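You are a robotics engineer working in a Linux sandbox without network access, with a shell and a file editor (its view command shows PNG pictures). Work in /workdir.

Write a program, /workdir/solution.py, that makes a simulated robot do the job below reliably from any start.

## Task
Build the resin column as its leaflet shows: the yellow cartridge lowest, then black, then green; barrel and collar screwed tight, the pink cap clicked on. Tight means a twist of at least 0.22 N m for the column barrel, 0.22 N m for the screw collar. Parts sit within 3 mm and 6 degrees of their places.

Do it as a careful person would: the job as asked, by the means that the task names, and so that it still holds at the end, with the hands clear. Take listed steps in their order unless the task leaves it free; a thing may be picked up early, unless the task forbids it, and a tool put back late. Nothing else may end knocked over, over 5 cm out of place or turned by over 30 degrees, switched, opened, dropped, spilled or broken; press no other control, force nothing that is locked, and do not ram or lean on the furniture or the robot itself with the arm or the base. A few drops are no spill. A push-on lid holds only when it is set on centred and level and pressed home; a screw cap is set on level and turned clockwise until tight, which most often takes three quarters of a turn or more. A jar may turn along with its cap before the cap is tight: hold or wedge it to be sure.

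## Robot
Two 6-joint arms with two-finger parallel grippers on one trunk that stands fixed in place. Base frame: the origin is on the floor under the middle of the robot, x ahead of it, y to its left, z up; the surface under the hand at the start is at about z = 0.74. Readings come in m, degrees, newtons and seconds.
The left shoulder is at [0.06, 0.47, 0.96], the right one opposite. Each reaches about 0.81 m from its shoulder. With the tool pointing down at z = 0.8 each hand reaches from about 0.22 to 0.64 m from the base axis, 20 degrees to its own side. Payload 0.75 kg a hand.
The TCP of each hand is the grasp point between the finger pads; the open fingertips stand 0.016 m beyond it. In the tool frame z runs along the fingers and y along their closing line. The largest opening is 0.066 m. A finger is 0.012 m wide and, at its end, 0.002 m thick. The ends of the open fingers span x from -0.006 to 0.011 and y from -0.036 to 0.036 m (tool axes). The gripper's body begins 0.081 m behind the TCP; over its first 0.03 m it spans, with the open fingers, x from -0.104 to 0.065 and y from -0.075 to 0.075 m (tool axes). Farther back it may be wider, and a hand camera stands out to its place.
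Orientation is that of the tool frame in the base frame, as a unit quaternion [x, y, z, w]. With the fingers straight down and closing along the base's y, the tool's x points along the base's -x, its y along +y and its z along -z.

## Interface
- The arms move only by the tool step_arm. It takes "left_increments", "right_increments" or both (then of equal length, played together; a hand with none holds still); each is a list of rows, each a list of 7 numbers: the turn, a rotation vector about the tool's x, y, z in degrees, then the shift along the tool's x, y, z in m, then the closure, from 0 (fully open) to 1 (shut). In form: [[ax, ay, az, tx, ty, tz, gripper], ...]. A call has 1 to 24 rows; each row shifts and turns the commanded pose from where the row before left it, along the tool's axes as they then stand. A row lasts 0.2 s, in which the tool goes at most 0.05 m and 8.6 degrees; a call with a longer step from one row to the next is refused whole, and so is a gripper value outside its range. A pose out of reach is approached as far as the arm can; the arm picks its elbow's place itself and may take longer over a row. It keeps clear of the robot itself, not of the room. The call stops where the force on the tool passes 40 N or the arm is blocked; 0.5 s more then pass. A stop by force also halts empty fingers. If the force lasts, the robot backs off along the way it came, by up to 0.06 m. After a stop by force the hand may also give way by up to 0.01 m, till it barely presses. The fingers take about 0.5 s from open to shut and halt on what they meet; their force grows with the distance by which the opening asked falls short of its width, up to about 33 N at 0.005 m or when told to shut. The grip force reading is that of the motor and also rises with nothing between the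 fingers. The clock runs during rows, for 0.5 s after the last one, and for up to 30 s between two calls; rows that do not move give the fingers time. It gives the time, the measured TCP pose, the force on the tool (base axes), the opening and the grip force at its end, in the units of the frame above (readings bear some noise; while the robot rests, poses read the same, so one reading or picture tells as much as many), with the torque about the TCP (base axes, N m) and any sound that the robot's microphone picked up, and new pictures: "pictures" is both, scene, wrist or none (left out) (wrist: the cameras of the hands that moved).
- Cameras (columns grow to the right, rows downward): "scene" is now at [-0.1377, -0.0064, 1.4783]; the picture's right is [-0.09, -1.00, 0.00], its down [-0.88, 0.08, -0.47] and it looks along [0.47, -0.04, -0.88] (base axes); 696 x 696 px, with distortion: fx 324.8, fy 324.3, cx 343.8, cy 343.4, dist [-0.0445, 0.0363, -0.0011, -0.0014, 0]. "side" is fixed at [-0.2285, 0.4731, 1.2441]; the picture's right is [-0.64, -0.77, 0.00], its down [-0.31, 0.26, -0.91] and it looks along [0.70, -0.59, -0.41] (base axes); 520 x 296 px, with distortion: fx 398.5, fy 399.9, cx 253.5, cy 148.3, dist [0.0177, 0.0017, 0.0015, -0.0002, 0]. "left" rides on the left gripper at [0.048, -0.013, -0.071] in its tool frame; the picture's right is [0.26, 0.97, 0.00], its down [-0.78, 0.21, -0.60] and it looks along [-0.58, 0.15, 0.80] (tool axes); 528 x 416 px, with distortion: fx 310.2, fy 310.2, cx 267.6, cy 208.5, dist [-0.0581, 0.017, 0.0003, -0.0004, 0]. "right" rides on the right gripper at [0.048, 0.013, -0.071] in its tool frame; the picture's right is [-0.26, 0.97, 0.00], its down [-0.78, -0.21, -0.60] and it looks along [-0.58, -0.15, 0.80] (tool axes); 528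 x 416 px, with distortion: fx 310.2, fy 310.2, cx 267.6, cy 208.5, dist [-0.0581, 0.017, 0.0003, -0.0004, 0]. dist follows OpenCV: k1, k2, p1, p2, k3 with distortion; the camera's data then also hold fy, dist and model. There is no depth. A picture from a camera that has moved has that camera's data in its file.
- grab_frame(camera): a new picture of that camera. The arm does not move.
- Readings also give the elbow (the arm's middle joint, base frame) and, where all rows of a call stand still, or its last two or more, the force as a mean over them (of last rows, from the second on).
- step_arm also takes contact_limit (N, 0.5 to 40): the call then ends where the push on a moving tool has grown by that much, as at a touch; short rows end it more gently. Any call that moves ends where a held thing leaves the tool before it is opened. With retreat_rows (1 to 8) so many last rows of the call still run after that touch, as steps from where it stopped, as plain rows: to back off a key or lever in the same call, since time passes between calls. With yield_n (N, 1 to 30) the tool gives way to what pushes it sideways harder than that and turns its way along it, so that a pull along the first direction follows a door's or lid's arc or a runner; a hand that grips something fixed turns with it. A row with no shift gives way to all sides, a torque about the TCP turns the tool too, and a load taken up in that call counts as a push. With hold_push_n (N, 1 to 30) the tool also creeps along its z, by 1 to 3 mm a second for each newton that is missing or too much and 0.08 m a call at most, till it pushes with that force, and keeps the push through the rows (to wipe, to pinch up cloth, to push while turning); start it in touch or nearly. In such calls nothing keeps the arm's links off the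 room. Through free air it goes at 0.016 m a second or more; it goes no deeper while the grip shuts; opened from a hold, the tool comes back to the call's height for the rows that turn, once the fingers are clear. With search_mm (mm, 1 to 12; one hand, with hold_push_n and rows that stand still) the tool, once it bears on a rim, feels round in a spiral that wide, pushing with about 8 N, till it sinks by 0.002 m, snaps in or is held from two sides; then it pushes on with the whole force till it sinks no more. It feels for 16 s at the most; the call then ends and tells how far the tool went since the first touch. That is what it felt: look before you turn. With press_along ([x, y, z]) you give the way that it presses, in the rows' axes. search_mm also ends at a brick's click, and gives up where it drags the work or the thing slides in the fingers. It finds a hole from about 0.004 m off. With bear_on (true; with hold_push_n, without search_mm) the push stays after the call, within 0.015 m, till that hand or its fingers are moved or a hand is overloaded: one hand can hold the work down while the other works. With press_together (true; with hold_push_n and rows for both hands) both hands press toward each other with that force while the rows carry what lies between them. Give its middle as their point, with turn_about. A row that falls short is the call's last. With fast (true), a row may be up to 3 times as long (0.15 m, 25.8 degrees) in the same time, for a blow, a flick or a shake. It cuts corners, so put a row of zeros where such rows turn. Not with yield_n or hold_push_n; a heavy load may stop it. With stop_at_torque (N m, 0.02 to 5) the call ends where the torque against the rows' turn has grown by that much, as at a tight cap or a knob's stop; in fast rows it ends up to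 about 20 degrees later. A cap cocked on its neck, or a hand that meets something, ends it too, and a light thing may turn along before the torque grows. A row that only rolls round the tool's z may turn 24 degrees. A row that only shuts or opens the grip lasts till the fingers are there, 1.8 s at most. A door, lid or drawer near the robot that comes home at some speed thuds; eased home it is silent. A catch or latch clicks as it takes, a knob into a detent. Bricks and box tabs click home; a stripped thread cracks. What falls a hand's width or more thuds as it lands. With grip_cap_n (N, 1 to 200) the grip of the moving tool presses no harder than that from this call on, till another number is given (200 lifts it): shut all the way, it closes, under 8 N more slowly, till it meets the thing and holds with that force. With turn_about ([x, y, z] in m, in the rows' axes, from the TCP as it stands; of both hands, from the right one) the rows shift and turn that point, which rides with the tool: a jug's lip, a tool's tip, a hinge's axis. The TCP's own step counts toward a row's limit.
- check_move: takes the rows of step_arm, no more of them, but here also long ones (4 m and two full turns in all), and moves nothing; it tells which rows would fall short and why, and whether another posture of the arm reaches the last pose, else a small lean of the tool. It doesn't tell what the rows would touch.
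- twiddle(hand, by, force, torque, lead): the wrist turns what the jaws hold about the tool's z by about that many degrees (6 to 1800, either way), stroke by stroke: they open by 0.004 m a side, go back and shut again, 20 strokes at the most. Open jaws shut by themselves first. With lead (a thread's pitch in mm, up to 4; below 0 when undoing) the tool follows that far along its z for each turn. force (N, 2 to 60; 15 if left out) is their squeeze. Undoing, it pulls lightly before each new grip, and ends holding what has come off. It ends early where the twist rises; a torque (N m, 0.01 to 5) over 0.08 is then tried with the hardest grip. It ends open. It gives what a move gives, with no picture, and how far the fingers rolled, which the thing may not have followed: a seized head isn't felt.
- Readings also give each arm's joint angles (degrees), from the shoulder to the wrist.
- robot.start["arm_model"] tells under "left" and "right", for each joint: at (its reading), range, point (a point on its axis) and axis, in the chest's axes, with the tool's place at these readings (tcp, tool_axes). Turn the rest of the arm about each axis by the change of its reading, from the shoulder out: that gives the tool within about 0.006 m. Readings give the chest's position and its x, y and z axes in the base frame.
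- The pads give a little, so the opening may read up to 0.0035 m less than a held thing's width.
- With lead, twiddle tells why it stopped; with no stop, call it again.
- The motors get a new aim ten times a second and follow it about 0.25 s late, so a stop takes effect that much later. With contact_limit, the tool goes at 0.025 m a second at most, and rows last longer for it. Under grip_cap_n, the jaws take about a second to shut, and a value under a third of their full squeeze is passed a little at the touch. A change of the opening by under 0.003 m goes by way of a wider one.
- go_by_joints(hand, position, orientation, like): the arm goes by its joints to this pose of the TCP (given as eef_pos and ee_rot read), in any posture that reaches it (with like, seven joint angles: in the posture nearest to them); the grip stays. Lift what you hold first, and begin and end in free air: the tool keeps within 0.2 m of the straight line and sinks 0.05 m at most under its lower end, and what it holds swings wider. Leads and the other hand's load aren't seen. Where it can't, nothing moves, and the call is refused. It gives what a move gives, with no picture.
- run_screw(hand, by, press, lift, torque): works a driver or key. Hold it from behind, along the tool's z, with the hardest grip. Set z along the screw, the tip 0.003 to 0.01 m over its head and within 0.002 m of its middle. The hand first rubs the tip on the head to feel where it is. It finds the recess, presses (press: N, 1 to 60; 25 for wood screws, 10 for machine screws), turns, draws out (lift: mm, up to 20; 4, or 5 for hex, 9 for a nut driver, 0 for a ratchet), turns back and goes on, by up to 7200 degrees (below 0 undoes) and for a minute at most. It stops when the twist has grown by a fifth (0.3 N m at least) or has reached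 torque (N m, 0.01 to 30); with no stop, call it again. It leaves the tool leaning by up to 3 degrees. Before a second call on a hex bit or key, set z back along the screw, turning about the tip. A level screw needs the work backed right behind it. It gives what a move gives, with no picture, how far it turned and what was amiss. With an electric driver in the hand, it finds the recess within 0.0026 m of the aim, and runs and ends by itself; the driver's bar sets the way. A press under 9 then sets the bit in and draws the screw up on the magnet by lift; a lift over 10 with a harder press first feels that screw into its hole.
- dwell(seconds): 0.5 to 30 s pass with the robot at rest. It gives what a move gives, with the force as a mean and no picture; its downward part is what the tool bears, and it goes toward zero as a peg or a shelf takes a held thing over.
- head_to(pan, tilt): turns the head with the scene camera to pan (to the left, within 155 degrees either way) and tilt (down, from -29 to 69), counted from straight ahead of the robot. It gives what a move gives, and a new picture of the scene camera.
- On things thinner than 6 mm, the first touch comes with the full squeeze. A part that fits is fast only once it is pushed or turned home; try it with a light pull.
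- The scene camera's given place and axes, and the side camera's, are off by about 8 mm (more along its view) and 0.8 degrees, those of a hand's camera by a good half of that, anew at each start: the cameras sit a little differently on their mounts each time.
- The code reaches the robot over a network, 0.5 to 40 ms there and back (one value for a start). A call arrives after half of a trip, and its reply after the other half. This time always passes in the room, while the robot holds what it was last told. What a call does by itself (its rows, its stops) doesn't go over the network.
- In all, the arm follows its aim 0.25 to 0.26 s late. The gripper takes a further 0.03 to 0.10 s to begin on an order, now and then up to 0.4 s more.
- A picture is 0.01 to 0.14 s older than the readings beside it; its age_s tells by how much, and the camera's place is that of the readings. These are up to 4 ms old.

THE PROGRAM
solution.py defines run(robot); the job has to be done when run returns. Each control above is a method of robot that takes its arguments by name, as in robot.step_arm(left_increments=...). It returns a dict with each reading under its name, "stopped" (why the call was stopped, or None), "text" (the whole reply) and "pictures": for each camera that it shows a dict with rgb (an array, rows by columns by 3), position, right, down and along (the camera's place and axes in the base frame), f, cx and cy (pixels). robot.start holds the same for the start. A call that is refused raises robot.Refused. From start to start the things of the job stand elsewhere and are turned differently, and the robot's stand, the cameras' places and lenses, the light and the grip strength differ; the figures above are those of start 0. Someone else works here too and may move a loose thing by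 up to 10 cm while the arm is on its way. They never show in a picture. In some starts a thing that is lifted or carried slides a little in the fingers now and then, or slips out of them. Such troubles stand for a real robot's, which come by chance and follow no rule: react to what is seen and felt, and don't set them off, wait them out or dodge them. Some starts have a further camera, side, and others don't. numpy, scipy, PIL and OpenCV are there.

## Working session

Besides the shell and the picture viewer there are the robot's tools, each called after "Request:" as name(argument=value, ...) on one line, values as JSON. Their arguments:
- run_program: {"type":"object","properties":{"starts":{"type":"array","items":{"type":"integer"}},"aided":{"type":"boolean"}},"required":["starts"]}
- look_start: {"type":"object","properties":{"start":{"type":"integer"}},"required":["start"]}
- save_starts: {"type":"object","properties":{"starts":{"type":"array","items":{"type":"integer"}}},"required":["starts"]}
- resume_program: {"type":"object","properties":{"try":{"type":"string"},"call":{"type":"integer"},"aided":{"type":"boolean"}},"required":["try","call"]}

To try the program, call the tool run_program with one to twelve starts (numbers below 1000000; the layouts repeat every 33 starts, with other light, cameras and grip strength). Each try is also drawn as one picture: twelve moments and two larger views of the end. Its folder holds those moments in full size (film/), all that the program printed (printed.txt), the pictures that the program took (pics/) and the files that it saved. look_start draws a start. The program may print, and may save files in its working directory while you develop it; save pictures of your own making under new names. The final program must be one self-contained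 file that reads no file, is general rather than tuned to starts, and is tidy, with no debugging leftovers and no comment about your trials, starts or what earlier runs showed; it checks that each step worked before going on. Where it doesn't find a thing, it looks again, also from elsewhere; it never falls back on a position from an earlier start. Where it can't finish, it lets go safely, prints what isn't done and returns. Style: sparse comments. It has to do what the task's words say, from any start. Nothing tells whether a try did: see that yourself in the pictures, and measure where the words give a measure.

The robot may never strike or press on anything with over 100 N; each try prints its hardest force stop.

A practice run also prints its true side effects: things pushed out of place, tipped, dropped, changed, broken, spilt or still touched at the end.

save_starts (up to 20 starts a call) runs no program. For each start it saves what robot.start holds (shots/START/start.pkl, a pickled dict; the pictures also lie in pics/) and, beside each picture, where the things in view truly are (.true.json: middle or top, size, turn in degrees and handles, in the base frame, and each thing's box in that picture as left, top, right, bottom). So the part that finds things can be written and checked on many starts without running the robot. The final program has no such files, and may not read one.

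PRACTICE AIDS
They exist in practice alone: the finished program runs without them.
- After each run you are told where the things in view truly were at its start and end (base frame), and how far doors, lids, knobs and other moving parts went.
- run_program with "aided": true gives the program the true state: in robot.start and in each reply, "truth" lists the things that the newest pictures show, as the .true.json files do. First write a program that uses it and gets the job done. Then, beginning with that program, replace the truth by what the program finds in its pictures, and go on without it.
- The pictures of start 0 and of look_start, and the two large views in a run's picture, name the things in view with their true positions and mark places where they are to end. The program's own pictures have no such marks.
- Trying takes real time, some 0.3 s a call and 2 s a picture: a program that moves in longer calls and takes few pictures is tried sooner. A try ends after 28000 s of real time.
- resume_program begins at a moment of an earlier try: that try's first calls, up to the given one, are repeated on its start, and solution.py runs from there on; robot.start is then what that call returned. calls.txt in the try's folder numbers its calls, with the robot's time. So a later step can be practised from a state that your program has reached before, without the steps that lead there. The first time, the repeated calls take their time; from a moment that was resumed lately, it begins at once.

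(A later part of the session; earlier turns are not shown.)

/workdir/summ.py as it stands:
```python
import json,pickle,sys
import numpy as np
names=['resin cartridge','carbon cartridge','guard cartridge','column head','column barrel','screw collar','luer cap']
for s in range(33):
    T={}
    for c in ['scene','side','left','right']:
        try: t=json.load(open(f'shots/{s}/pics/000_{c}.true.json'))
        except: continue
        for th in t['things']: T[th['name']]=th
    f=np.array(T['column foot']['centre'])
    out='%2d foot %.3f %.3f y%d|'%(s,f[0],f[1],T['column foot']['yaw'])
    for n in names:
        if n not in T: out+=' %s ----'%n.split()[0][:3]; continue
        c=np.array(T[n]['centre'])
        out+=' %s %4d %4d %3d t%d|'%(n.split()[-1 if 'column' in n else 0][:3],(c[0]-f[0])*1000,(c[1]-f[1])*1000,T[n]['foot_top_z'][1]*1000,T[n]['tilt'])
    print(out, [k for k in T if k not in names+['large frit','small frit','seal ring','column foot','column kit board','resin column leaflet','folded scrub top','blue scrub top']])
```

```bash
cd /workdir; cat src/d_arm.py src/e_calib.py src/f_plan.py
```

```text
MOUNT = {'left': [48, -13, -71, -31.2, -23.96, 72.36], 'right': [48, 13, -71, -25.68, -33.37, 100.8]}
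MAX_STRETCH = 594
FRICTION = np.array([.13, .7, .33, .15, .17, .12])  # degrees by which a sliding joint trails its aim
STIFFNESS = np.array([68, 265, 227, 50, 105, 5.])   # N m a radian
FULL_OPENING = 66.


class Stopped(Exception):
    pass


def sag(q):
    forearm = np.cos(np.radians(q[1] + q[2] - 90))
    hand = np.cos(np.radians(q[1] + q[2] - 90 + q[4] * np.cos(np.radians(q[3]))))
    return np.array([0, .43 * np.sin(np.radians(q[1])) + .8 * forearm + .2 * hand,
                     .42 * forearm + .3 * hand, 0, .15 * hand, 0])


class Arm:
    """One arm. q are its joints as read; the true tool and camera follow from the calibrated offsets."""

    def __init__(self, robot, name):
        self.robot, self.name = robot, name
        self.errors = np.zeros(12)
        self.held = self.grasp = self.aim = None
        self.closure = 0.
        self.calibrated = False
        self.take(robot.start)

    @property
    def mount(self):
        return step(MOUNT[self.name]) @ step(self.errors[6:])

    @property
    def pose(self):
        return self.true(self.q)

    def true(self, q):
        return forward(self.name, q + self.errors[:6])

    def joints(self, T):
        return inverse(self.name, T) - self.errors[:6]

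    def take(self, reply):
        self.reply = reply
        axes = Rotation.from_quat(reply[self.name + '_ee_rot']).as_matrix()
        self.q = inverse(self.name, frame(1000 * np.array(reply[self.name + '_eef_pos']), axes))
        self.opening = 1000 * reply[self.name + '_opening']

    def anchor(self):
        """Gives the arm an absolute aim, so that the steps that follow can be counted from it."""
        T = forward(self.name, self.q - sag(self.q))
        position, quaternion = (T[:3, 3] / 1000).round(4), Rotation.from_matrix(T[:3, :3]).as_quat().round(3)
        self.aim = frame(1000 * position, Rotation.from_quat(quaternion).as_matrix())
        self.take(self.robot.go_by_joints(hand=self.name, position=position.tolist(), orientation=quaternion.tolist(),
                                          like=self.reply[self.name + '_joint angles']))

    def jacobian(self, q, point):
        """Motion of a point of the tool frame (mm) and of the tool's axes (degrees) for a degree of each joint."""
        T = self.true(q)
        moved = [self.true(q + d) for d in np.eye(6) / 100]
        return 100 * np.array([np.r_[put(B, point) - put(T, point), T[:3, :3] @ unstep(inv(T) @ B)[3:]] for B in moved]).T

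    def strain(self, q, point, push, twist=0):
        """Joint leads that press a point down with push (N) and twist it clockwise (N m)."""
        J = self.jacobian(q, point)
        return -np.degrees((np.degrees(J[2]) / 1000 * push + J[5] * twist) / STIFFNESS)

    def send(self, rows, look=False, **options):
        for i in range(0, len(rows), 24):
            pictures = 'wrist' if look and i + 24 >= len(rows) else 'none'
            batch = [row + [self.closure] for row in rows[i:i + 24]]
            self.take(self.robot.step_arm(**{self.name + '_increments': batch}, pictures=pictures, **options))
            if self.reply['stopped']:
                self.aim = forward(self.name, self.q)
                raise Stopped(self.reply['stopped'])
        return Picture(self.reply['pictures'][self.name], self) if look else None

    def play(self, targets, look=False, **options):
        """Aims the joints at each target in turn, with the sag allowed for; may return a picture."""
        rows = []
        for q in targets:
            B = forward(self.name, q - sag(q))
            for left in range(int(max(span(self.aim, B) / [48, 8.3])) + 1, 0, -1):
                x = unstep(inv(self.aim) @ blend(self.aim, B, 1 / left))
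                turn, shift = x[3:].round(2), (x[:3] / 1000).round(4)  # the robot's own resolution
                rows.append([*turn.tolist(), *shift.tolist()])
                self.aim = self.aim @ step(np.r_[1000 * shift, turn])
        return self.send(rows, look, **options)

    def follow(self, poses, look=False, push=0, **options):
        """Goes through the poses, one a row, leading each joint by its friction."""
        path = np.array([self.q] + [self.joints(T) for T in poses])
        lead, targets = np.zeros(6), []
        for q, change in zip(path[1:], np.diff(path, axis=0)):
            lead = np.where(abs(change) > .02, np.sign(change) * FRICTION, lead)
            extra = self.strain(q, [0, 0, TIP], push) if push else 0
            targets += [q - change + .8 * lead + extra] * (not targets) + [q + lead + extra]
        return self.play(targets + targets[-1:] + [path[-1]], look, **options)

    def go(self, *waypoints, speed=120, look=False, **options):
        poses, A = [], self.pose
        for B in waypoints:
            n = int(max(span(A, B) * [1, 4]) / speed * 5) + 2
            poses += [self.within(blend(A, B, s * (.5 + s * (1.5 - s)))) for s in np.arange(1, n + 1) / n]
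            A = B
        return self.follow(poses, look, **options)

    def within(self, T):
        w = T[:3, 3] - HAND * T[:3, 2] - SHOULDER[self.name]
        excess = np.linalg.norm(w) - MAX_STRETCH - 4
        return frame(-max(excess, 0) * unit(w * [1, 1, 0])) @ T

    def settle(self, point, goal, level=.5, height=.8, tries=10):
        """Nudges the big joints till a point of the tool frame is at the goal."""
        trim = np.zeros(3)
        for attempt in range(tries):
            miss = goal - put(self.pose, point)
            if np.hypot(miss[0], miss[1]) < level * (1 + attempt / tries) and abs(miss[2]) < height:
                return True
            J = self.jacobian(self.q, point)[:3, :3]
            turn = np.linalg.solve(J, miss)
            needed = np.linalg.norm(J * turn / [[level], [level], [height]], axis=0) > .6
            trim = .7 * trim + .3 * turn * needed * (attempt > 0)
            lead = (np.sign(turn) * FRICTION[:3] + trim) * needed
            target = self.q + np.r_[turn, 0, 0, 0]
            self.play([target + np.r_[lead, 0, 0, 0]] * 2 + [target])
        return False

    def wait(self, rows=1, look=False, **options):
        return self.send([[0.] * 6] * rows, look, **options)

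    def open(self, opening=FULL_OPENING, look=False):
        self.closure = float(np.clip(1 - opening / FULL_OPENING, 0, 1))
        return self.wait(3, look)

    def shut(self, force, look=False):
        self.closure = 1.
        return self.wait(5, look, grip_cap_n=force)


ERROR_SPREAD = np.array([1, .7, .7, 2, 1, 1.5, 3, 3, 7, .5, .5, .5])
VIEW_NOISE = np.diag([.15, .15, .15, .08, .08, .08]) ** 2


class Calibration:
    """Joint offsets, camera mounts and the foot's pose, from all sightings of the foot and the fingers."""

    def __init__(self, arms, foot):
        self.arms, self.guess = arms, foot
        self.place = np.zeros(4)
        self.sightings = []

    @property
    def foot(self):
        return self.guess @ step([*self.place[:3], 0, 0, self.place[3]])

    def expected(self, arm, q):
        return inv(arm.mount) if q is None else inv(arm.true(q) @ arm.mount) @ self.foot

    def add(self, picture, shape, reach=0, others=()):
        """Adds a sighting of the foot (or of the fingers); tells whether the shape was there."""
        q = None if isinstance(shape, Fingers) else picture.q
        C = self.expected(picture.arm, q)
        if reach:
            C = picture.shift(shape, C, reach, others)
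        spread = [4, 4, 4, 1.5, 1.5, 1.5] if reach else [1, 1, 1, .5, .5, .5]
        bands = (24, 12, 6, 3, 2) if q is None else (10, 5, 3, 2) if reach else (4, 2)
        C, agreement = fit(shape, [(picture, np.eye(4))], C, spread, bands, others)
        H, g, edges = picture.evidence(shape, C, 2, others)
        if agreement < .5 or edges.sum() < 30:
            return False
        soften = np.linalg.inv(np.eye(6) + H @ VIEW_NOISE)
        self.sightings.append((picture.arm, q, C, soften @ H, soften @ g))
        self.solve()
        return True

    def solve(self):
        def assign(x):
            self.place = x[24:]
            for i, arm in enumerate(self.arms):
                arm.errors = x[12 * i:12 * i + 12]

        def misfits(x):
            assign(x)
            return np.array([unstep(inv(C) @ self.expected(arm, q)) for arm, q, C, _, _ in self.sightings])

        x = np.concatenate([arm.errors for arm in self.arms] + [self.place])
        stiffness = 1 / np.r_[ERROR_SPREAD, ERROR_SPREAD, 20, 20, 8, 3] ** 2
        for _ in range(2):
            now = misfits(x)
            slopes = np.stack([(misfits(x + d) - now) * 100 for d in np.eye(len(x)) / 100], -1)
            H, g = np.diag(stiffness), -stiffness * x
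            for (_, _, _, h, b), J, e in zip(self.sightings, slopes, now):
                H, g = H + J.T @ h @ J, g + J.T @ (b - h @ e)
            x = x + np.linalg.solve(H, g)
        assign(x)


# Where each part is pinched: height on the part, its width there, depth behind the fingertips, force.
GRIPS = {
    'large frit': (2.3, 40, .5, 12), 'seal ring': (1.8, 40, .5, 12), 'small frit': (2.3, 32, .5, 12),
    'yellow cartridge': (23, 32, 3.5, 15), 'black cartridge': (23, 32, 3.5, 15), 'green cartridge': (23, 32, 3.5, 15),
    'column barrel': (101, 40, 3.5, 20), 'column head': (25, 13, 3.5, 15),
    'screw collar': (12, 50, 3.5, 20), 'luer cap': (11, 13, 3.5, 15),
}
# Height of each part's underside in the finished column, over the foot's underside.
SEATS = {
    'large frit': 46, 'seal ring': 50, 'column barrel': 53, 'yellow cartridge': 53, 'black cartridge': 83,
    'green cartridge': 113, 'small frit': 143, 'column head': 149, 'screw collar': 146, 'luer cap': 183,
}
JOINT_LOW, JOINT_HIGH = np.array([-170, -85, 10, -165, -100, -168]), np.array([170, 77, 150, 165, 118, 168])


class Part:
    def __init__(self, name):
        self.name, self.shape = name, SHAPES[name]
        self.height, self.width, self.depth, self.force = GRIPS[name]
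        self.pose = None
        self.fitted = False

    @property
    def centre(self):
        return put(self.pose, [0, 0, self.shape.height / 2])

    @property
    def tilt(self):
        return np.degrees(np.arccos(np.clip(self.pose[2, 2], -1, 1)))

    @property
    def opening(self):
        return min(self.width + 16, FULL_OPENING)

    def hold(self, azimuth, tilt):
        """The tool's pose in the part's frame."""
        pinch = [3.3 + (4.4 - self.depth) * np.clip(tilt / 20, -1, 1), 0, TIP - self.depth]
        return frame([0, 0, self.height], lean(azimuth, tilt)) @ frame(-np.array(pinch))


def hand_spheres(opening):
    balls = []
    for side in (-1, 1):
        for d in (1, 5, 11, 20, 32, 46, 62, 80):
            r = .9 + .168 * min(d, 60)
            y = side * (opening / 2 + .097 * d + r)
            balls += [[x, y, TIP - d, r] for x in np.linspace(r - 1.65 - .354 * min(d, 60), 8.18 + .202 * d - r, 3)]
    balls += [[x, y, -102, 22] for x in (-14, 14) for y in (-56, -28, 0, 28, 56)]
    balls += [[x, y, z, 25] for x in (-50, -80) for y in (-9, 9) for z in (-106, -132)]
    balls += [[48, y, -73, 19] for y in (-13, 13)] + [[0, 0, z, 40] for z in (-140, -170, -200)]
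    return np.array(balls, float)


def rim_spheres(shape, T):
    points = np.concatenate([circle(t[1], z, 12)[0] for t in shape.tubes for z in t[2:]])
    return np.c_[put(T, points), np.zeros(len(points))]


class Room:
    """What the hands have to keep clear of."""

    def __init__(self, parts, foot):
        self.parts, self.foot = parts, foot

    def on_board(self, points, margin=0):
        local = put(inv(self.foot), points)
        return (abs(local[..., 0] + 30) < 135 + margin) & (abs(local[..., 1]) < 270 + margin)

    def floor(self, points, margin=0):
        return self.foot[2, 3] - 8 * ~self.on_board(points, margin)

    def posts(self, ignore=()):
        """Upright cylinders round everything: x, y, radius, top."""
        x, y, z = self.foot[:3, 3]
        posts = [[x + a, y + b, 30, z + PLATE_TOP] for a in (-33, 0, 33) for b in (-33, 0, 33)]
        posts += [[x, y, 25, z + RIM], [x - 35, y, 12, z + 36]]
        for part in self.parts:
            if part.pose is not None and part not in ignore:
                points = rim_spheres(part.shape, part.pose)
                reach = np.hypot(*(points[:, :2] - part.centre[:2]).T).max()
                posts.append([*part.centre[:2], reach, points[:, 2].max()])
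        return np.array(posts)

    def clearance(self, arm, T, balls, posts):
        """Gaps from the hand at T to the posts, to the table and to where the leaflet may stand."""
        q = arm.joints(T)
        elbow = SHOULDER[arm.name] + UPPER * (rot([0, 0, q[0]]) @ rot([0, q[1], 0]))[:, 2]
        forearm = np.linspace(T[:3, 3] - HAND * T[:3, 2], elbow, 8)
        points = np.r_[put(T, balls[:, :3]), forearm]
        radii = np.r_[balls[:, 3], np.full(8, 36)]
        aside = np.linalg.norm(points[:, None, :2] - posts[:, :2], axis=2) - posts[:, 2]
        above = points[:, 2:] - posts[:, 3]
        gaps = np.where((aside > 0) & (above > 0), np.hypot(aside, above), np.maximum(aside, above))
        cloth = 45 * (abs(points[:, 1] - self.foot[1, 3]) > 285)
        table = points[:, 2] - self.floor(points, 2) - cloth
        leaflet = self.foot[0, 3] + 125 + .4 * (points[:, 2] - self.foot[2, 3]) - points[:, 0]
        return [(gap - radii).min() for gap in (gaps.min(1), table, leaflet)]

    def cost(self, arm, T, opening, posts, lifts=(0, 25)):
        """How awkward it is to work at T; infinite where it cannot be done."""
        raised = [frame(lift * UP) @ T for lift in lifts]
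        far = max(stretch(arm.name, A) for A in raised)
        q = arm.joints(T)
        if far > MAX_STRETCH or (q < JOINT_LOW).any() or (q > JOINT_HIGH).any() or abs(q[4]) < 12:
            return np.inf
        balls = hand_spheres(opening)
        things, table, leaflet = np.min([self.clearance(arm, A, balls, posts) for A in raised], 0)
        if things < 3 or table < .3:
            return np.inf
        return (max(0, far - 570) + 2 * max(0, 15 - things) + 1.5 * max(0, -leaflet) + max(0, 35 - abs(q[4]))
                + .1 * abs(q[5]) + .1 * abs(q[3]))

    def route(self, arm, B, opening=FULL_OPENING, ignore=()):
        """Waypoints to B: up, across at the lowest height that is clear, and down."""
        A, balls = arm.pose, hand_spheres(opening)
        if arm.held:
            balls = np.r_[balls, rim_spheres(arm.held.shape, arm.grasp)]
        posts = self.posts([arm.held, *ignore])
        for z in np.arange(max(A[2, 3], B[2, 3]), 1150, 15):
            ends = [arm.within(frame((z - T[2, 3]) * UP) @ T) for T in (A, B)]
            n = int(np.linalg.norm(unstep(inv(A) @ B) * [1, 1, 1, 2, 2, 2]) / 15) + 2
            path = [arm.within(blend(*ends, s)) for s in np.linspace(0, 1, n)]
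            gaps = np.array([self.clearance(arm, T, balls, posts)[:2] for T in path])
            if (gaps.min(0) >= np.minimum(12, gaps[[0, -1]].min(0) - .5)).all() and gaps.min() > 2:
                break
        return [T for T, end in zip(ends, (A, B)) if abs(T[2, 3] - end[2, 3]) > 1] + [B]
```

```bash
cd /workdir; cat dev/dbg.py dev/x2.py; cat dev/off.py dev/pics.py
```

```text
import pickle, time
np.set_printoptions(precision=2, suppress=True, linewidth=200)
LOGF = open('log.txt', 'w')
DATA = dict(pics=[], moves=[])
TRUTH = {}
STATE = dict(calls=0, clock=0.)
TN = {'yellow cartridge': 'resin cartridge', 'black cartridge': 'carbon cartridge', 'green cartridge': 'guard cartridge'}


def log(*a):
    print('[%d %.0f]' % (STATE['calls'], STATE['clock']), *[round(float(x), 2) if isinstance(x, (float, np.floating)) else x for x in a], file=LOGF, flush=True)


def truth(name):
    t = TRUTH.get(TN.get(name, name))
    return t and 'T%s t%s z%s @%d' % ([round(v * 1000) for v in t['centre']], t['tilt'], [round(v * 1000) for v in t['foot_top_z']], t['call'])


class Spy:
    def __init__(self, robot):
        self.robot, self.Refused = robot, robot.Refused
        self.start = robot.start
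        self.see(robot.start)

    def see(self, r):
        STATE['clock'] = r.get('clock', STATE['clock'])
        for t in r.get('truth') or []:
            TRUTH[t['name']] = dict(t, call=STATE['calls'])
        extra = [l for l in r.get('text', '').split('\n') if not l.startswith(('clock', 'left', 'right', 'chest', 'head pan'))]
        if r.get('stopped') or (extra and STATE['calls']):
            if r.get('stopped') or any('icture' not in l and l for l in extra):
                log('   REPLY', r.get('stopped'), ' | '.join(l for l in extra if 'icture' not in l)[:300])

    def __getattr__(self, name):
        def call(**kw):
            r = getattr(self.robot, name)(**kw)
            STATE['calls'] += 1
            self.see(r)
            return r
        return call


_init = Picture.__init__
def _picture(self, data, arm=None):
    _init(self, data, arm)
    self.call = STATE['calls']
    if arm:
        DATA['pics'].append(dict(call=self.call, arm=arm.name, q=self.q, opening=arm.opening, errors=arm.errors.copy(),
                                 held=arm.held and arm.held.name, grasp=None if arm.held is None else arm.grasp.copy()))
Picture.__init__ = _picture
_follow = Arm.follow
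def _logged(self, poses, *a, **kw):
    q0 = self.q.copy(); q1 = self.joints(poses[-1]); q2 = self.joints(poses[-2]) if len(poses) > 1 else q0
    r = _follow(self, poses, *a, **kw)
    DATA['moves'].append((STATE['calls'], self.name, q0, q2, q1, self.q.copy(), self.held and self.held.name))
    return r
Arm.follow = _logged


def dump(**kw):
    pickle.dump(dict(DATA, **kw), open('data.pkl', 'wb'))


class Job:
    def __init__(self, robot):
        self.robot = robot
        self.arms = [Arm(robot, name) for name in SHOULDER]
        self.parts = {name: Part(name) for name in SEATS}
        c = TRUTH['column foot']['centre']
        self.calibration = Calibration(self.arms, frame([c[0] * 1000, c[1] * 1000, 748]))
        self.room = Room(self.parts.values(), self.calibration.foot)
        for p in self.parts.values():
            t = TRUTH.get(TN.get(p.name, p.name))
            if t: p.pose = frame([t['centre'][0] * 1000, t['centre'][1] * 1000, t['foot_top_z'][0] * 1000])

    def bearing(self, arm, point):
        d = point - SHOULDER[arm.name]
        return np.degrees(np.arctan2(d[1], d[0]))

    def park(self, arm):
        side = np.sign(SHOULDER[arm.name][1])
        arm.go(frame([330, side * 400, 1030], lean(-15 * side, 10)), speed=200)

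    def calibrate(self, arm):
        side = np.sign(SHOULDER[arm.name][1])
        cal = self.calibration; old = cal.foot
        for opening in (66, 36):
            if opening == 66:
                p = arm.go(frame([560, side * 330, 1130], lean(-10 * side, 55)), speed=200, look=True)
            else:
                p = arm.open(opening, look=True)
            log('fingers', cal.add(p, p.fingers, 30), arm.errors[6:])
        arm.open()
        for az, tilt, roll, dist in ((0, 0, 0, 230), (0, 5, 0, 150), (40, 20, 0, 150), (-40, 20, 0, 150), (0, 15, 70, 150), (0, 15, -70, 150), (0, 30, 0, 150)):
            target = put(cal.foot, [0, 0, 45])
            for more in range(0, 50, 5):
                R = lean(self.bearing(arm, target) + az, tilt + more) @ rot([0, 0, roll])
                C = frame(R=R) @ arm.mount
                T = frame(target - C[:3, :3] @ (dist * np.array([0, -.2, 1])) - C[:3, 3], R)
                if stretch(arm.name, T) < 585: break
            T[2, 3] = max(T[2, 3], target[2] + 60)
            while min(self.room.clearance(arm, T, hand_spheres(66), self.room.posts())[:2]) < 25: T[2, 3] += 10
            p = arm.go(*self.room.route(arm, T), speed=180, look=True)
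            e0 = cal.expected(arm, p.q)
            ok = cal.add(p, FOOT, 50 if len(cal.sightings) < 5 else 15)
            log('calib', more, ok, unstep(inv(e0) @ cal.expected(arm, p.q)), arm.errors)
        self.room.foot = cal.foot
        for p in self.parts.values():
            if p.pose is not None: p.pose = cal.foot @ inv(old) @ p.pose
        log('foot', cal.foot[:3, 3])

    def plan(self, arm, part, tilts, mouth):
        posts = self.room.posts([part]); best = (np.inf,)
        seat = self.room.foot @ frame([0, 0, mouth])
        for t in tilts:
            a = min((self.room.cost(arm, part.pose @ part.hold(az, t), part.opening, posts), az) for az in range(-180, 180, 15))
            spread = (30, 0, -30) if part.name in ('column barrel', 'screw collar') else (0,)
            b = min((max(self.room.cost(arm, seat @ part.hold(az + d, t), part.opening, posts, (5, 15)) for d in spread), az) for az in range(-120, 120, 15))
            best = min(best, (a[0] + b[0] + .3 * abs(t), t, a[1], b[1] + spread[0]))
        log('plan', part.name, best)
        return best

    def pick(self, arm, part, az, tilt):
        hold = part.hold(az, tilt); views = []
        for lift in (45, 20):
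            T = frame(lift * UP) @ part.pose @ hold
            p = arm.go(*(self.room.route(arm, T) if lift > 30 else [T]), look=True)
            views.append((p, p.pose)); prior = part.pose
            if lift > 30:
                C = p.shift(part.shape, inv(p.pose) @ part.pose, 25)
                ray = put(p.pose @ C, [0, 0, part.shape.height / 2]) - p.pose[:3, 3]
                prior = frame(p.pose[:3, 3] + ray * (part.centre[2] - p.pose[2, 3]) / ray[2] - part.centre) @ part.pose
            new, agree = fit(part.shape, views, prior, [3, 3, .7, .3, .3, .01], (6, 3, 2))
            log('seen', part.name, new[:3, 3], new[:3, 3] - part.pose[:3, 3], agree, truth(part.name)); part.pose = new
        arm.open(part.opening)
        T = part.pose @ hold
        arm.go(frame(3 * UP) @ T, T, speed=30)
        e = arm.pose[:3, 3] - T[:3, 3]; c = STATE['calls']
        ok = arm.settle([0, 0, TIP], put(T, [0, 0, TIP]), .7, .5 if part.shape.height < 6 else 1.5)
        log('at part', e, ok, STATE['calls'] - c, unstep(inv(T) @ arm.pose))
        arm.shut(part.force)
        arm.held, arm.grasp = part, inv(arm.pose) @ part.pose @ frame(R=rot([0, 0, az]))
        arm.grasp[1, 3] = 0
        log('shut', arm.opening, arm.reply[arm.name + '_gripper_force'], unstep(inv(T) @ arm.pose))
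        p = arm.go(frame(25 * UP) @ arm.pose, speed=50, look=True)
        self.in_hand(arm, p)

    def in_hand(self, arm, p):
        new, agree = fit(arm.held.shape, [(p, arm.mount)], arm.grasp, [1, 1, .7, 1, 1, .01], (6, 3, 2))
        log('in hand', unstep(inv(arm.grasp) @ new), agree, arm.opening, truth(arm.held.name)); arm.grasp = new

    def goal(self, arm, z):
        return self.column @ frame([0, 0, z], rot([0, 0, self.az])) @ inv(arm.grasp)

    def align(self, arm, mouth):
        self.column = self.room.foot; views = []
        barrel = self.parts['column barrel']
        shape, base = (barrel.shape, inv(self.room.foot) @ barrel.pose) if barrel.fitted else (FOOT, np.eye(4))
        for lift in (14, 4):
            T = self.goal(arm, mouth + lift)
            p = arm.go(*(self.room.route(arm, T) if lift > 10 else [T]), speed=120 if lift > 10 else 30, look=True)
            self.in_hand(arm, p); views.append((p, p.pose))
            new, agree = fit(shape, views, self.column @ base, [1, 1, .3, .05, .05, .3], (5, 3, 2), prior=self.room.foot @ base)
            self.column = new @ inv(base); log('target', unstep(inv(self.room.foot) @ self.column), agree)

    def offset(self, arm):
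        T = inv(self.column) @ arm.pose @ arm.grasp
        return np.r_[T[:3, 3], np.degrees(T[:2, 2])]

    def lower(self, arm, z, speed=10, look=False):
        arm.go(self.goal(arm, z), speed=speed, look=look)
        log('lower', z, self.offset(arm), arm.reply[arm.name + '_force'], truth(arm.held.name) if look else '')
        return self.offset(arm)[2]

    def enter(self, arm, mouth, inside, depth):
        for attempt in range(5):
            self.lower(arm, mouth + 2); c = STATE['calls']
            ok = arm.settle(arm.grasp[:3, 3], put(self.column, [0, 0, mouth + 2]), .4, 1)
            log('settled', ok, STATE['calls'] - c, self.offset(arm))
            z = self.lower(arm, mouth - 4, look=True)
            if z < mouth - inside: break
            self.in_hand(arm, arm.go(self.goal(arm, mouth + 3), speed=20, look=True))
        for aim in np.arange(mouth - 8, mouth - depth, -4):
            z = self.lower(arm, aim, look=True)
            if z > aim + 3: break

    def release(self, arm):
        part = arm.held
        part.pose = self.room.foot @ frame([0, 0, SEATS[part.name]]); part.fitted = True; arm.held = None
        arm.open(part.opening, look=True)
        log('released', truth(part.name))
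        arm.go(arm.within(frame(35 * UP) @ arm.pose), speed=60, look=True)
        arm.open()
        log('after', truth(part.name), truth('column foot'))

    def screw(self, arm, part, tilt, fast):
        total = 0; h = arm.name
        def note(tag):
            B = inv(self.column) @ arm.pose
            log(tag, total, 'lag', (self.az - turned - np.degrees(np.arctan2(-B[0, 1], B[1, 1])) + 180) % 360 - 180, put(B, arm.grasp[:3, 3]), arm.reply[h + '_wrist_torque'], arm.reply[h + '_force'], arm.opening,
                truth(part.name), TRUTH[part.name]['yaw'], TRUTH['column foot']['yaw'])
        for k in range(20):
            turned = 0; z0 = self.offset(arm)[2]
            while turned < 60:
                size = 60 if total < fast else 12
                poses = [self.column @ frame([0, 0, z0 - a / 150], rot([0, 0, self.az - a])) @ inv(arm.grasp) for a in turned + np.arange(3, size + .1, 3)]
                turned += size; total += size
                try:
                    arm.follow(poses, push=3, stop_at_torque=.3, look=turned == 60)
                except Stopped:
                    note('stop'); return self.tighten(arm, part)
                note('stroke')
            z = self.offset(arm)[2]
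            arm.open(part.width + 10)
            poses = [self.column @ frame([0, 0, z], rot([0, 0, a])) @ part.hold(0, tilt) for a in np.linspace(self.az - 60, self.az, 9)]
            arm.follow(poses)
            arm.settle([0, 0, TIP], put(poses[-1], [0, 0, TIP]), 1, 1.5)
            arm.shut(part.force); arm.grasp = inv(part.hold(0, tilt))

    def tighten(self, arm, part):
        h = arm.name
        for twist in (0, .15, .25, .25, .35, .35, .45):
            q = arm.q.copy(); A = arm.pose
            arm.play([q + arm.strain(q, [0, 0, TIP], 4, twist)] * 2); arm.wait(5, look=True)
            log('twist', twist, unstep(inv(self.column) @ arm.pose @ inv(A) @ self.column)[3:], arm.reply[h + '_wrist_torque'], arm.reply[h + '_force'], truth(part.name), TRUTH[part.name]['yaw'], TRUTH['column foot']['yaw'])
        arm.play([arm.q] * 2)


def run(robot):
    robot = Spy(robot); job = Job(robot); arm = job.arms[0]
    try:
        for a in job.arms[::-1]:
            a.anchor(); job.park(a)
        job.calibrate(arm)
        for name in SEATS:
            part = job.parts[name]; barrel = job.parts['column barrel']
            mouth = RIM if not barrel.fitted else {'screw collar': 191, 'luer cap': 191}.get(name, 159)
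            c, t, az, job.az = job.plan(arm, part, (10, 15, 20, 25, 30, 35, 40), mouth)
            job.pick(arm, part, az, t)
            job.align(arm, mouth)
            if name == 'column barrel':
                job.enter(arm, mouth, .6, 0); job.screw(arm, part, t, 420)
            elif name == 'screw collar':
                job.lower(arm, 175); job.enter(arm, 167, 2.5, 0); job.enter(arm, 162, 2.5, 24); job.screw(arm, part, t, 120)
            elif name == 'luer cap':
                job.enter(arm, mouth, 2.5, 12)
                for push in (4, 8, 12, 18, 24):
                    q = arm.q.copy(); arm.play([q + arm.strain(q, [0, 0, TIP], push) + [0, .7, .3, 0, 0, 0]] * 2); arm.wait(3, look=True)
                    log('push', push, job.offset(arm), arm.reply['left_force'], truth(name))
                arm.play([arm.q] * 2)
            elif part.shape.height < 6:
                job.enter(arm, mouth, -3, 0)
            else:
                job.enter(arm, mouth, 2.5, 18 if 'cartridge' in name else 14)
            job.release(arm); arm.anchor()
    finally:
        dump()
import pickle,glob,json,sys,time
for _f in sorted(glob.glob('/workdir/src/[a-y]_*.py')): exec(compile(open(_f).read(),_f,'exec'))
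np.set_printoptions(precision=2,suppress=True,linewidth=200)
class Fake:
    def __init__(s,start): s.start=start
def overlay(pic,items,sc=2,im=None):
    if im is None: im=cv2.resize(pic.rgb[...,::-1].astype(np.uint8),None,fx=sc,fy=sc,interpolation=cv2.INTER_CUBIC)
    for shape,C in items:
        for u in pic.trace(shape,C)[1]: cv2.circle(im,tuple(np.round(((u+.5)*sc-.5)*16).astype(int)),14,(255,0,255),-1,cv2.LINE_AA,4)
    return im
def sheet(ims,cols,f='/tmp/a.png'):
    H=max(i.shape[0] for i in ims);W=max(i.shape[1] for i in ims)
    M=np.zeros((H*((len(ims)+cols-1)//cols),W*cols,3),np.uint8)
    for k,i in enumerate(ims): M[k//cols*H:k//cols*H+i.shape[0],k%cols*W:k%cols*W+i.shape[1]]=i
    cv2.imwrite(f,M)
exec(open('/workdir/dev/off.py').read())
from PIL import Image
class Run:
    def __init__(s, name):
        s.name=name; s.D=pickle.load(open(f'/workdir/runs/{name}/data.pkl','rb'))
        s.files=[f for f in sorted(glob.glob(f'/workdir/runs/{name}/pics/*.png'),key=lambda f:(int(f.split('/')[-1].split('_')[0]),f)) if '/000_' not in f and 'scene' not in f and 'side' not in f]
        s.log=open(f'/workdir/runs/{name}/log.txt').read().split('\n')
    def index(s,call): return next(i for i,p in enumerate(s.D['pics']) if p['call']>=call)
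    def find(s,text,n=0): return int([l for l in s.log if text in l][n][1:].split()[0])
    def pic(s,call):
        i=s.index(call); m=s.D['pics'][i]; f=s.files[i]
        d=json.load(open(f[:-3]+'json')); d['rgb']=np.array(Image.open(f).convert('RGB'))
        arm=Arm.__new__(Arm); arm.name=m['arm']; arm.errors=m['errors']; arm.q=m['q']; arm.opening=m['opening']
        arm.held=m['held'] and Part(m['held']); arm.grasp=m['grasp']
        p=Picture(d,arm); p.meta=m; p.file=f; return p
def crop(p,c,half,size=400,im=None,sc=1):
    im=p.rgb[...,::-1].astype(np.uint8) if im is None else im
    M=np.array([[1,0,0],[0,1,0.]])*size/(2*half*sc); M[:,2]=size/2-(np.array(c)+.5)*size/(2*half)
    return cv2.warpAffine(im,M,(size,size),flags=cv2.INTER_CUBIC)
```

View /workdir/start0/pics/000_scene.png

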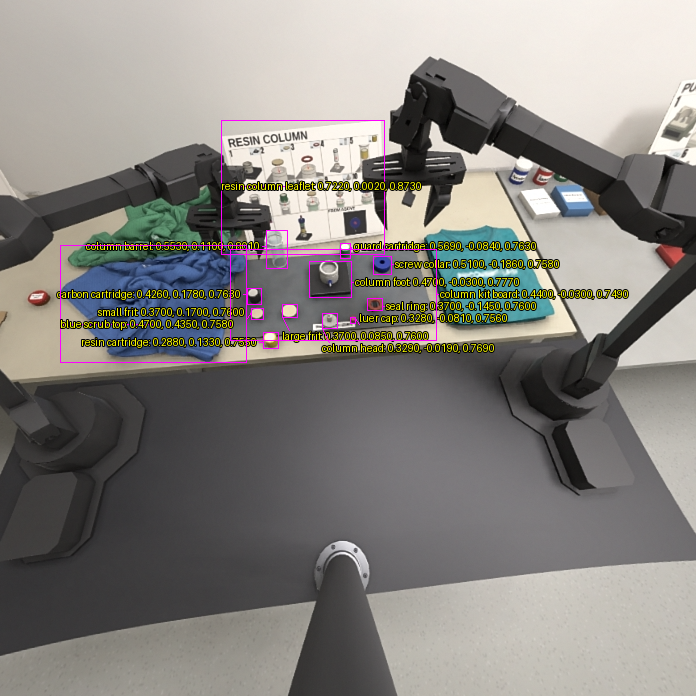

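```bash
cd /workdir; python summ.py | cut -c1-260; cat runs/019_start2/log.txt | sed -n 1,75p | cut -c1-220
```

```text
 0 foot 0.470 -0.030 y-90| res -182  163 770 t0| car  -43  208 778 t0| gua   98  -54 778 t0| hea -140   11 790 t0| bar   83  140 854 t0| scr   40 -156 768 t0| lue -141  -51 764 t0| []
 1 foot 0.470 0.020 y-90| res -104  -16 779 t0| car -151  179 779 t0| gua -180 -158 780 t19| hea  -29  200 791 t0| bar   58  160 855 t0| scr   36 -186 768 t0| lue   38 -108 764 t0| []
 2 foot 0.470 0.170 y-90| res -124  -45 778 t0| car -195 -108 770 t0| gua -100   13 778 t0| hea   67   98 790 t0| bar   75  171 855 t0| scr   60 -179 768 t0| lue   -9 -175 764 t0| []
 3 foot 0.520 0.120 y-90| res -148   42 778 t0| car   75  137 779 t0| gua -137 -230 778 t0| hea   58  202 791 t0| bar   -3  120 855 t0| scr -191  -39 760 t0| lue  -57   98 764 t0| []
 4 foot 0.470 -0.030 y-90| res -178 -109 780 t21| car -197   83 778 t90| gua   76  -94 778 t0| hea  -94   36 790 t0| bar   92  121 855 t0| scr -117 -187 768 t0| lue -184 -184 756 t0| []
 5 foot 0.470 0.120 y-90| res -195 -181 770 t0| car -187  -19 770 t0| gua   41  102 779 t0| hea  -32  132 791 t0| bar   50  200 855 t0| scr -104 -219 768 t0| lue  -22   76 765 t0| []
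 6 foot 0.520 0.020 y-90| res -202   19 770 t0| car -195   90 770 t0| gua   71  -84 778 t0| hea -129   -5 791 t0| bar    7  182 855 t0| scr   -1 -214 768 t0| lue -176 -152 756 t0| []
 7 foot 0.470 0.070 y-90| res  -76 -172 778 t0| car -182   78 770 t0| gua -184    0 770 t0| hea -183  136 782 t0| bar  -24  159 855 t0| scr -168 -197 778 t18| lue   83   40 765 t0| []
 8 foot 0.470 0.070 y-90| res -181  -76 779 t18| car   57   91 779 t0| gua  -79 -186 778 t0| hea    2  180 791 t0| bar   72  196 855 t0| scr   50 -200 768 t0| lue -119   -1 764 t0| []
 9 foot 0.470 0.120 y-90| res -156  -66 778 t0| car -155  186 779 t0| gua  -36  185 779 t0| hea   62  133 791 t0| bar   -5  121 855 t0| scr -145 -216 768 t0| lue   -6 -197 764 t0| []
10 foot 0.470 0.120 y-90| res  -32 -123 778 t0| car -138  -54 778 t0| gua   94 -103 778 t0| hea  -29  200 791 t0| bar -163   15 854 t0| scr   50 -200 768 t0| lue  111 -146 756 t0| []
11 foot 0.520 0.020 y-90| res -153  -60 778 t0| car   65  114 779 t0| gua -153 -208 778 t0| hea   40 -103 790 t0| bar  -21   99 855 t0| scr  -55 -225 768 t0| lue -177   38 756 t90| []
12 foot 0.470 0.120 y-90| res   44 -193 778 t0| car   89    3 778 t0| gua   37   88 779 t0| hea -179  185 796 t26| bar   73  141 855 t0| scr -155   28 768 t0| lue   10 -125 764 t0| []
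13 foot 0.470 0.070 y-90| res -106   39 778 t0| car  -32 -170 778 t0| gua   40 -106 778 t0| hea -126  -44 790 t0| bar   42  117 854 t0| scr   51 -218 768 t0| lue -186 -224 754 t90| []
14 foot 0.470 -0.030 y-90| res -142 -210 778 t0| car   78  112 779 t0| gua   14 -174 778 t0| hea   -7  150 791 t0| bar -155  -12 855 t0| scr   80 -113 768 t0| lue  -55 -160 764 t0| []
15 foot 0.520 0.020 y-90| res -154   23 778 t0| car  -39  201 779 t0| gua -158 -218 778 t0| hea   79   97 790 t0| bar   49  200 855 t0| scr  -23 -190 768 t0| lue  -82   22 764 t0| []
16 foot 0.470 -0.030 y-90| res   82 -104 778 t0| car  -23 -102 778 t0| gua -181  -36 779 t18| hea   42  111 790 t0| bar   83  188 854 t0| scr  -80 -223 768 t0| lue -187 -147 756 t0| []
17 foot 0.470 0.170 y-90| res -132  -30 778 t0| car -189  100 778 t90| gua   18 -104 778 t0| hea   34  182 791 t0| bar   66   99 855 t0| scr -119 -217 768 t0| lue   78 -102 764 t0| []
18 foot 0.520 0.120 y-90| res -162 -160 778 t0| car -196   51 770 t0| gua -133   35 778 t0| hea -180  152 793 t22| bar   59  149 854 t0| scr   -4 -202 768 t0| lue  -30  -76 764 t0| []
19 foot 0.470 -0.030 y-90| res -143 -177 778 t0| car   35  133 778 t0| gua -141   12 778 t0| hea -181   74 794 t20| bar   50  200 854 t0| scr   61 -117 768 t0| lue   73 -198 764 t0| []
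20 foot 0.470 -0.030 y-90| res   41 -138 778 t0| car   37  127 779 t0| gua -133  -43 778 t0| hea -182  164 782 t0| bar -135   44 854 t0| scr  -54 -198 768 t0| lue  127   22 754 t90| []
21 foot 0.520 -0.030 y-90| res   -4 -161 778 t0| car -184   52 770 t0| gua -107   -1 778 t0| hea  -30  100 790 t0| bar   54  164 854 t0| scr   50  -97 768 t0| lue -155  -78 764 t0| []
22 foot 0.470 0.070 y-90| res -158 -116 778 t0| car -109   -1 778 t0| gua -196 -233 774 t90| hea  -99   52 790 t0| bar   66  101 855 t0| scr  -41 -220 768 t0| lue -150   35 764 t0| []
23 foot 0.520 0.120 y-90| res  -93  -28 778 t0| car -195  100 774 t90| gua   94  112 778 t0| hea -178  188 797 t30| bar   81 -108 854 t0| scr    1 -158 768 t0| lue  -54 -164 764 t0| []
24 foot 0.470 -0.030 y-90| res -178  -18 781 t22| car   69  117 778 t0| gua   68 -191 778 t0| hea  -18   98 790 t0| bar   50  200 855 t0| scr -101  -47 768 t0| lue   -1 -171 764 t0| []
25 foot 0.520 0.070 y-90| res   65 -180 778 t0| car -204   81 770 t0| gua -182 -130 770 t0| hea -149  172 791 t0| bar   54  166 855 t0| scr -181  -15 772 t12| lue -107 -243 764 t0| []
26 foot 0.570 0.020 y-90| res  -52 -198 778 t0| car   13   92 779 t0| gua -117 -215 778 t0| hea  -29  200 791 t0| bar   80  143 855 t0| scr   69 -149 768 t0| lue  -79   67 765 t0| []
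27 foot 0.470 -0.030 y-90| res -183  -40 778 t17| car    2 -207 778 t0| gua -186 -225 770 t0| hea -148  188 790 t0| bar -139   46 854 t0| scr   78 -176 768 t0| lue   26 -135 764 t0| []
28 foot 0.520 0.020 y-90| res -130   48 778 t0| car -115  -63 778 t0| gua -199  -74 770 t0| hea -178  188 799 t47| bar   70  113 854 t0| scr   11 -199 768 t0| lue  118 -170 754 t90| []
29 foot 0.520 0.120 y-90| res  -49 -203 778 t0| car -156   44 778 t0| gua -195 -208 770 t0| hea -141  -47 790 t0| bar -196  199 846 t0| scr   36 -167 768 t0| lue   12 -103 764 t0| []
30 foot 0.470 0.170 y-90| res  -29 -100 778 t0| car -118 -202 778 t0| gua -193  -37 774 t90| hea -179   16 796 t25| bar  -10  145 855 t0| scr   67 -138 768 t0| lue -186 -121 756 t0| []
31 foot 0.520 -0.030 y-90| res -189   80 770 t0| car -182    4 770 t0| gua -163  154 779 t0| hea -113   17 791 t0| bar   41 -120 854 t0| scr   62  133 769 t0| lue  -60 -176 764 t0| []
32 foot 0.520 -0.030 y-90| res   10 -122 778 t0| car   17  129 779 t0| gua -159 -105 778 t0| hea -107   50 790 t0| bar   80  134 855 t0| scr   79 -208 768 t0| lue   22 -241 764 t0| []
[5 10] fingers True [ 0.97  0.38 10.61 -0.11 -0.12 -0.11]
[6 11] fingers True [ 1.    0.43 10.76 -0.05 -0.13 -0.13]
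[8 18] calib 0 True [ 1.26 -1.54  0.36  0.72 -0.21 -1.23] [ 0.16 -0.04 -0.04 -0.72 -0.18 -0.19  1.01  0.42 10.76 -0.05 -0.14 -0.13]
[9 20] calib 0 True [-0.08  1.41 -0.34  0.06 -0.17  0.05] [ 0.01 -0.5  -0.04 -0.75  0.36 -1.63  1.    0.44 10.76 -0.04 -0.13 -0.13]
[10 23] calib 0 True [ 0.12  0.18 -0.14 -0.18 -0.1   0.02] [ 0.03 -0.31 -0.08 -0.67  0.28 -1.37  0.97  0.52 10.74  0.04 -0.11 -0.12]
[11 28] calib 0 True [ 0.7  -0.03  0.08 -0.1  -0.22 -0.01] [ 0.01 -0.36  0.29 -0.59  0.12 -1.55  1.1   0.51 10.74  0.01 -0.21 -0.14]
[12 31] calib 0 True [ 0.07 -0.25  0.   -0.07 -0.03 -0.05] [ 0.03 -0.32  0.28 -0.58  0.11 -1.45  1.14  0.54 10.71  0.04 -0.25 -0.15]
[14 38] calib 0 True [-0.06  0.14 -0.01  0.05  0.   -0.04] [ 0.03 -0.38  0.3  -0.58  0.13 -1.48  1.13  0.57 10.7   0.07 -0.26 -0.15]
[15 43] calib 0 True [ 0.19  0.04  0.01 -0.01 -0.02 -0.  ] [ 0.03 -0.43  0.42 -0.54  0.07 -1.53  1.16  0.59 10.68  0.08 -0.27 -0.15]
[15 43] foot [467.6  168.51 749.25]
[15 43] plan large frit (np.float64(29.709623972296786), 10, -30, -30)
[16 46] seen large frit [368.32 283.37 757.71] [ 1.29  0.35 -1.54] 0.8 T[370, 285, 760] t0 z[758, 763] @16
[17 48] seen large frit [368.42 283.17 757.83] [ 0.09 -0.19  0.12] 0.82 T[370, 285, 760] t0 z[758, 763] @17
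[24 58] at part [-0.48  0.36 -0.63] True 5 [ 0.36 -0.02  0.26  0.4   0.23  0.4 ]
[25 61] shut 38.2 9.9 [ 1.18 -0.16  0.02  0.41  0.35  0.26]
[26 62] in hand [ 0.32 -0.01  0.33 -0.49 -0.36 -0.  ] 0.73 38.2 T[370, 284, 785] t1 z[783, 788] @26
[27 66] in hand [-0.07 -0.    0.06 -0.53 -0.06  0.  ] 0.67 38.2 T[469, 172, 823] t1 z[821, 826] @27
[27 66] target [-0.3  -0.19  0.23 -0.    0.    0.1 ] 0.84
[28 68] in hand [-0.23  0.07  0.41 -0.57  0.69 -0.  ] 0.72 38.2 T[470, 170, 814] t1 z[812, 816] @28
[28 68] target [-0.29 -0.14  0.33  0.01 -0.    0.06] 0.86
[29 70] lower 60 [ 1.04 -0.43 59.72 -0.21 -0.02] [2.5, -2.0, -1.1] 
[33 74] settled True 4 [-0.2  -0.02 59.42 -0.08 -0.03]
[34 76] lower 54 [ 0.08 -0.76 58.32 -0.3   0.12] [-0.1, -0.3, 6.2] T[469, 170, 810] t1 z[808, 812] @34
[35 78] released T[469, 170, 796] t0 z[794, 798] @35
[37 82] after T[469, 170, 796] t0 z[794, 798] @37 T[470, 170, 777] t0 z[748, 806] @37
[38 82] plan seal ring (np.float64(20.790114693834965), 10, -60, -30)
[39 86] seen seal ring [367.24  53.51 758.9 ] [-0.93  0.5  -0.34] 0.57 T[370, 55, 760] t0 z[758, 761] @39
[40 88] seen seal ring [367.42  53.12 757.98] [ 0.18 -0.39 -0.92] 0.61 T[370, 55, 760] t0 z[758, 761] @40
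[49 100] at part [-0.79  1.48 -1.01] True 7 [ 0.61 -0.57  0.13 -0.53 -0.03 -0.26]
[50 103] shut 38.6 9.9 [ 0.53  0.18  0.24 -0.38 -0.24 -0.28]
[51 105] in hand [ 0.18 -0.12  0.43  0.19 -1.33  0.  ] 0.49 38.6 T[369, 56, 782] t0 z[781, 784] @51
[52 108] in hand [ 0.02  0.02 -0.09  0.06 -0.34 -0.  ] 0.55 38.6 T[469, 171, 821] t2 z[819, 823] @52
[52 108] target [-0.25 -0.    0.24  0.01 -0.    0.05] 0.85
[53 110] in hand [-0.18 -0.09  0.13 -0.16  0.29 -0.  ] 0.62 38.6 T[469, 171, 812] t2 z[809, 815] @53
[53 110] target [-0.31  0.02  0.29  0.03 -0.    0.03] 0.86
[54 112] lower 60 [ 0.73 -0.04 60.33 -0.2  -0.05] [0.1, -0.9, -0.8] 
[55 113] settled True 1 [-0.26 -0.03 59.13 -0.2  -0.05]
[56 115] lower 54 [ 0.73 -1.6  58.54 -0.15  0.16] [-0.3, -0.3, 0.5] T[471, 169, 809] t1 z[807, 812] @56
[57 116] released T[471, 169, 805] t14 z[798, 811] @57
[59 120] after T[470, 169, 800] t0 z[798, 802] @59 T[470, 170, 777] t0 z[748, 807] @59
[60 120] plan column barrel (np.float64(7.896068166440585), 10, -15, 0)
[61 125] seen column barrel [543.07 338.79 749.52] [ 1.31 -1.09 -0.73] 0.68 T[545, 341, 802] t0 z[749, 855] @61
[62 126] seen column barrel [543.56 338.88 749.54] [0.49 0.09 0.02] 0.67 T[545, 341, 802] t0 z[749, 855] @62
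[64 130] at part [-0.13  0.18  1.36] True 0 [-0.08  0.14 -1.36 -0.16 -0.12 -0.04]
[65 133] shut 39.1 18.3 [-0.41  0.13 -1.41 -0.17 -0.23 -0.04]
[66 135] in hand [ 0.02 -0.45 -0.42 -0.12  0.05  0.  ] 0.63 39.1 T[544, 341, 824] t0 z[770, 877] @66
[67 138] in hand [-0.39 -0.37  0.41 -0.13 -0.06  0.  ] 0.63 39.1 T[469, 170, 873] t0 z[820, 927] @67
[67 138] target [-0.13 -0.47  0.03  0.01  0.    0.08] 0.85
[68 140] in hand [-0.27  0.04  0.3   0.05 -0.03 -0.  ] 0.67 39.1 T[471, 169, 864] t0 z[811, 917] @68
[68 140] target [-0.08 -0.42  0.09  0.02  0.    0.14] 0.85
[69 142] lower 60 [ 0.58 -0.47 60.49 -0.11  0.1 ] [5.3, -3.8, 0.3] 
[79 154] settled False 10 [-1.43  1.6  59.81  0.34 -0.03]
[80 156] lower 54 [ 2.81  0.14 57.48 -0.47  0.09] [1.3, -1.5, 4.1] T[471, 170, 859] t1 z[805, 912] @80
[81 157] in hand [ 0.21 -0.5  -0.17 -0.29 -0.18  0.  ] 0.65 38.5 T[470, 170, 860] t0 z[807, 914] @81
[82 159] lower 60 [-0.98  1.04 59.33  0.04 -0.07] [-3.4, 3.3, -2.0] 
[90 168] settled True 8 [-0.11  0.51 59.95  0.15 -0.16]
[91 170] lower 54 [ 4.98 -0.56 59.7  -0.88  0.27] [5.3, -2.7, 6.6] T[472, 170, 859] t2 z[805, 913] @91
[92 172] in hand [-1.45  0.06  0.36  0.01  0.56  0.  ] 0.51 38.4 T[470, 170, 861] t2 z[806, 915] @92
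[93 173] lower 60 [ 0.76 -0.28 60.25 -0.09  0.16] [-0.8, 0.4, -1.3] 
[94 175] settled True 1 [ 0.04  0.23 60.15  0.02  0.05]
[95 177] lower 54 [ 2.43 -0.02 59.83 -0.32  0.17] [-3.0, 1.9, 2.5] T[472, 170, 859] t2 z[805, 913] @95
[96 178] in hand [-0.99  0.37  0.21  0.25  0.62 -0.  ] 0.56 38.4 T[471, 170, 860] t1 z[806, 913] @96
[97 180] lower 60 [ 0.52  0.12 60.   -0.03  0.05] [0.3, 0.0, -0.7] 
[102 186] settled True 5 [ 0.19  0.12 60.21  0.08  0.05]
[103 188] lower 54 [ 3.36 -0.47 59.88 -0.5   0.39] [-1.4, 1.6, 6.5] T[472, 170, 859] t2 z[805, 913] @103
[104 190] in hand [-0.51  0.1   0.18  0.05  0.28 -0.  ] 0.56 38.4 T[471, 171, 860] t1 z[807, 914] @104
[105 191] lower 60 [ 0.3   0.06 60.44 -0.1  -0.  ] [2.9, -3.8, -0.1] 
[105 191] settled True 0 [ 0.3   0.06 60.44 -0.1  -0.  ]
[106 193] lower 54 [ 4.27 -0.33 59.92 -0.68  0.23] [0.6, -1.8, 5.9] T[472, 170, 859] t2 z[805, 913] @106
[107 195] in hand [-0.82  0.39  0.28  0.2   0.43  0.  ] 0.56 38.4 T[471, 170, 860] t1 z[806, 913] @107
[108 200] stroke 60 lag 0.18 [-0.47  2.32 59.45] [0.26, -0.15, 0.03] [0.3, 0.8, -1.0] 38.4 T[470, 171, 858] t0 z[805, 911] @108 86.0 -90.0
[112 212] stroke 120 lag -0.0 [-0.45  2.35 58.27] [0.09, 0.29, -0.04] [0.5, -0.7, 6.4] 39.2 T[470, 171, 858] t0 z[805, 911] @112 26.0 -90.0
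[116 225] stroke 180 lag 0.09 [-0.03  2.16 57.47] [0.16, 0.23, -0.06] [2.9, -1.5, 3.5] 39.0 T[471, 171, 857] t0 z[804, 910] @116 -34.0 -90.0
[124 241] stroke 240 lag 0.25 [ 0.2   1.77 56.87] [0.33, -0.18, -0.01] [2.7, -1.9, 1.8] 38.4 T[471, 171, 857] t0 z[804, 910] @124 -94.0 -90.0
[129 254] stroke 300 lag -0.17 [-0.47  2.44 57.96] [-0.02, -0.34, 0.05] [-3.5, 2.5, -3.7] 38.9 T[470, 171, 857] t0 z[804, 910] @129 -155.0 -90.0
```

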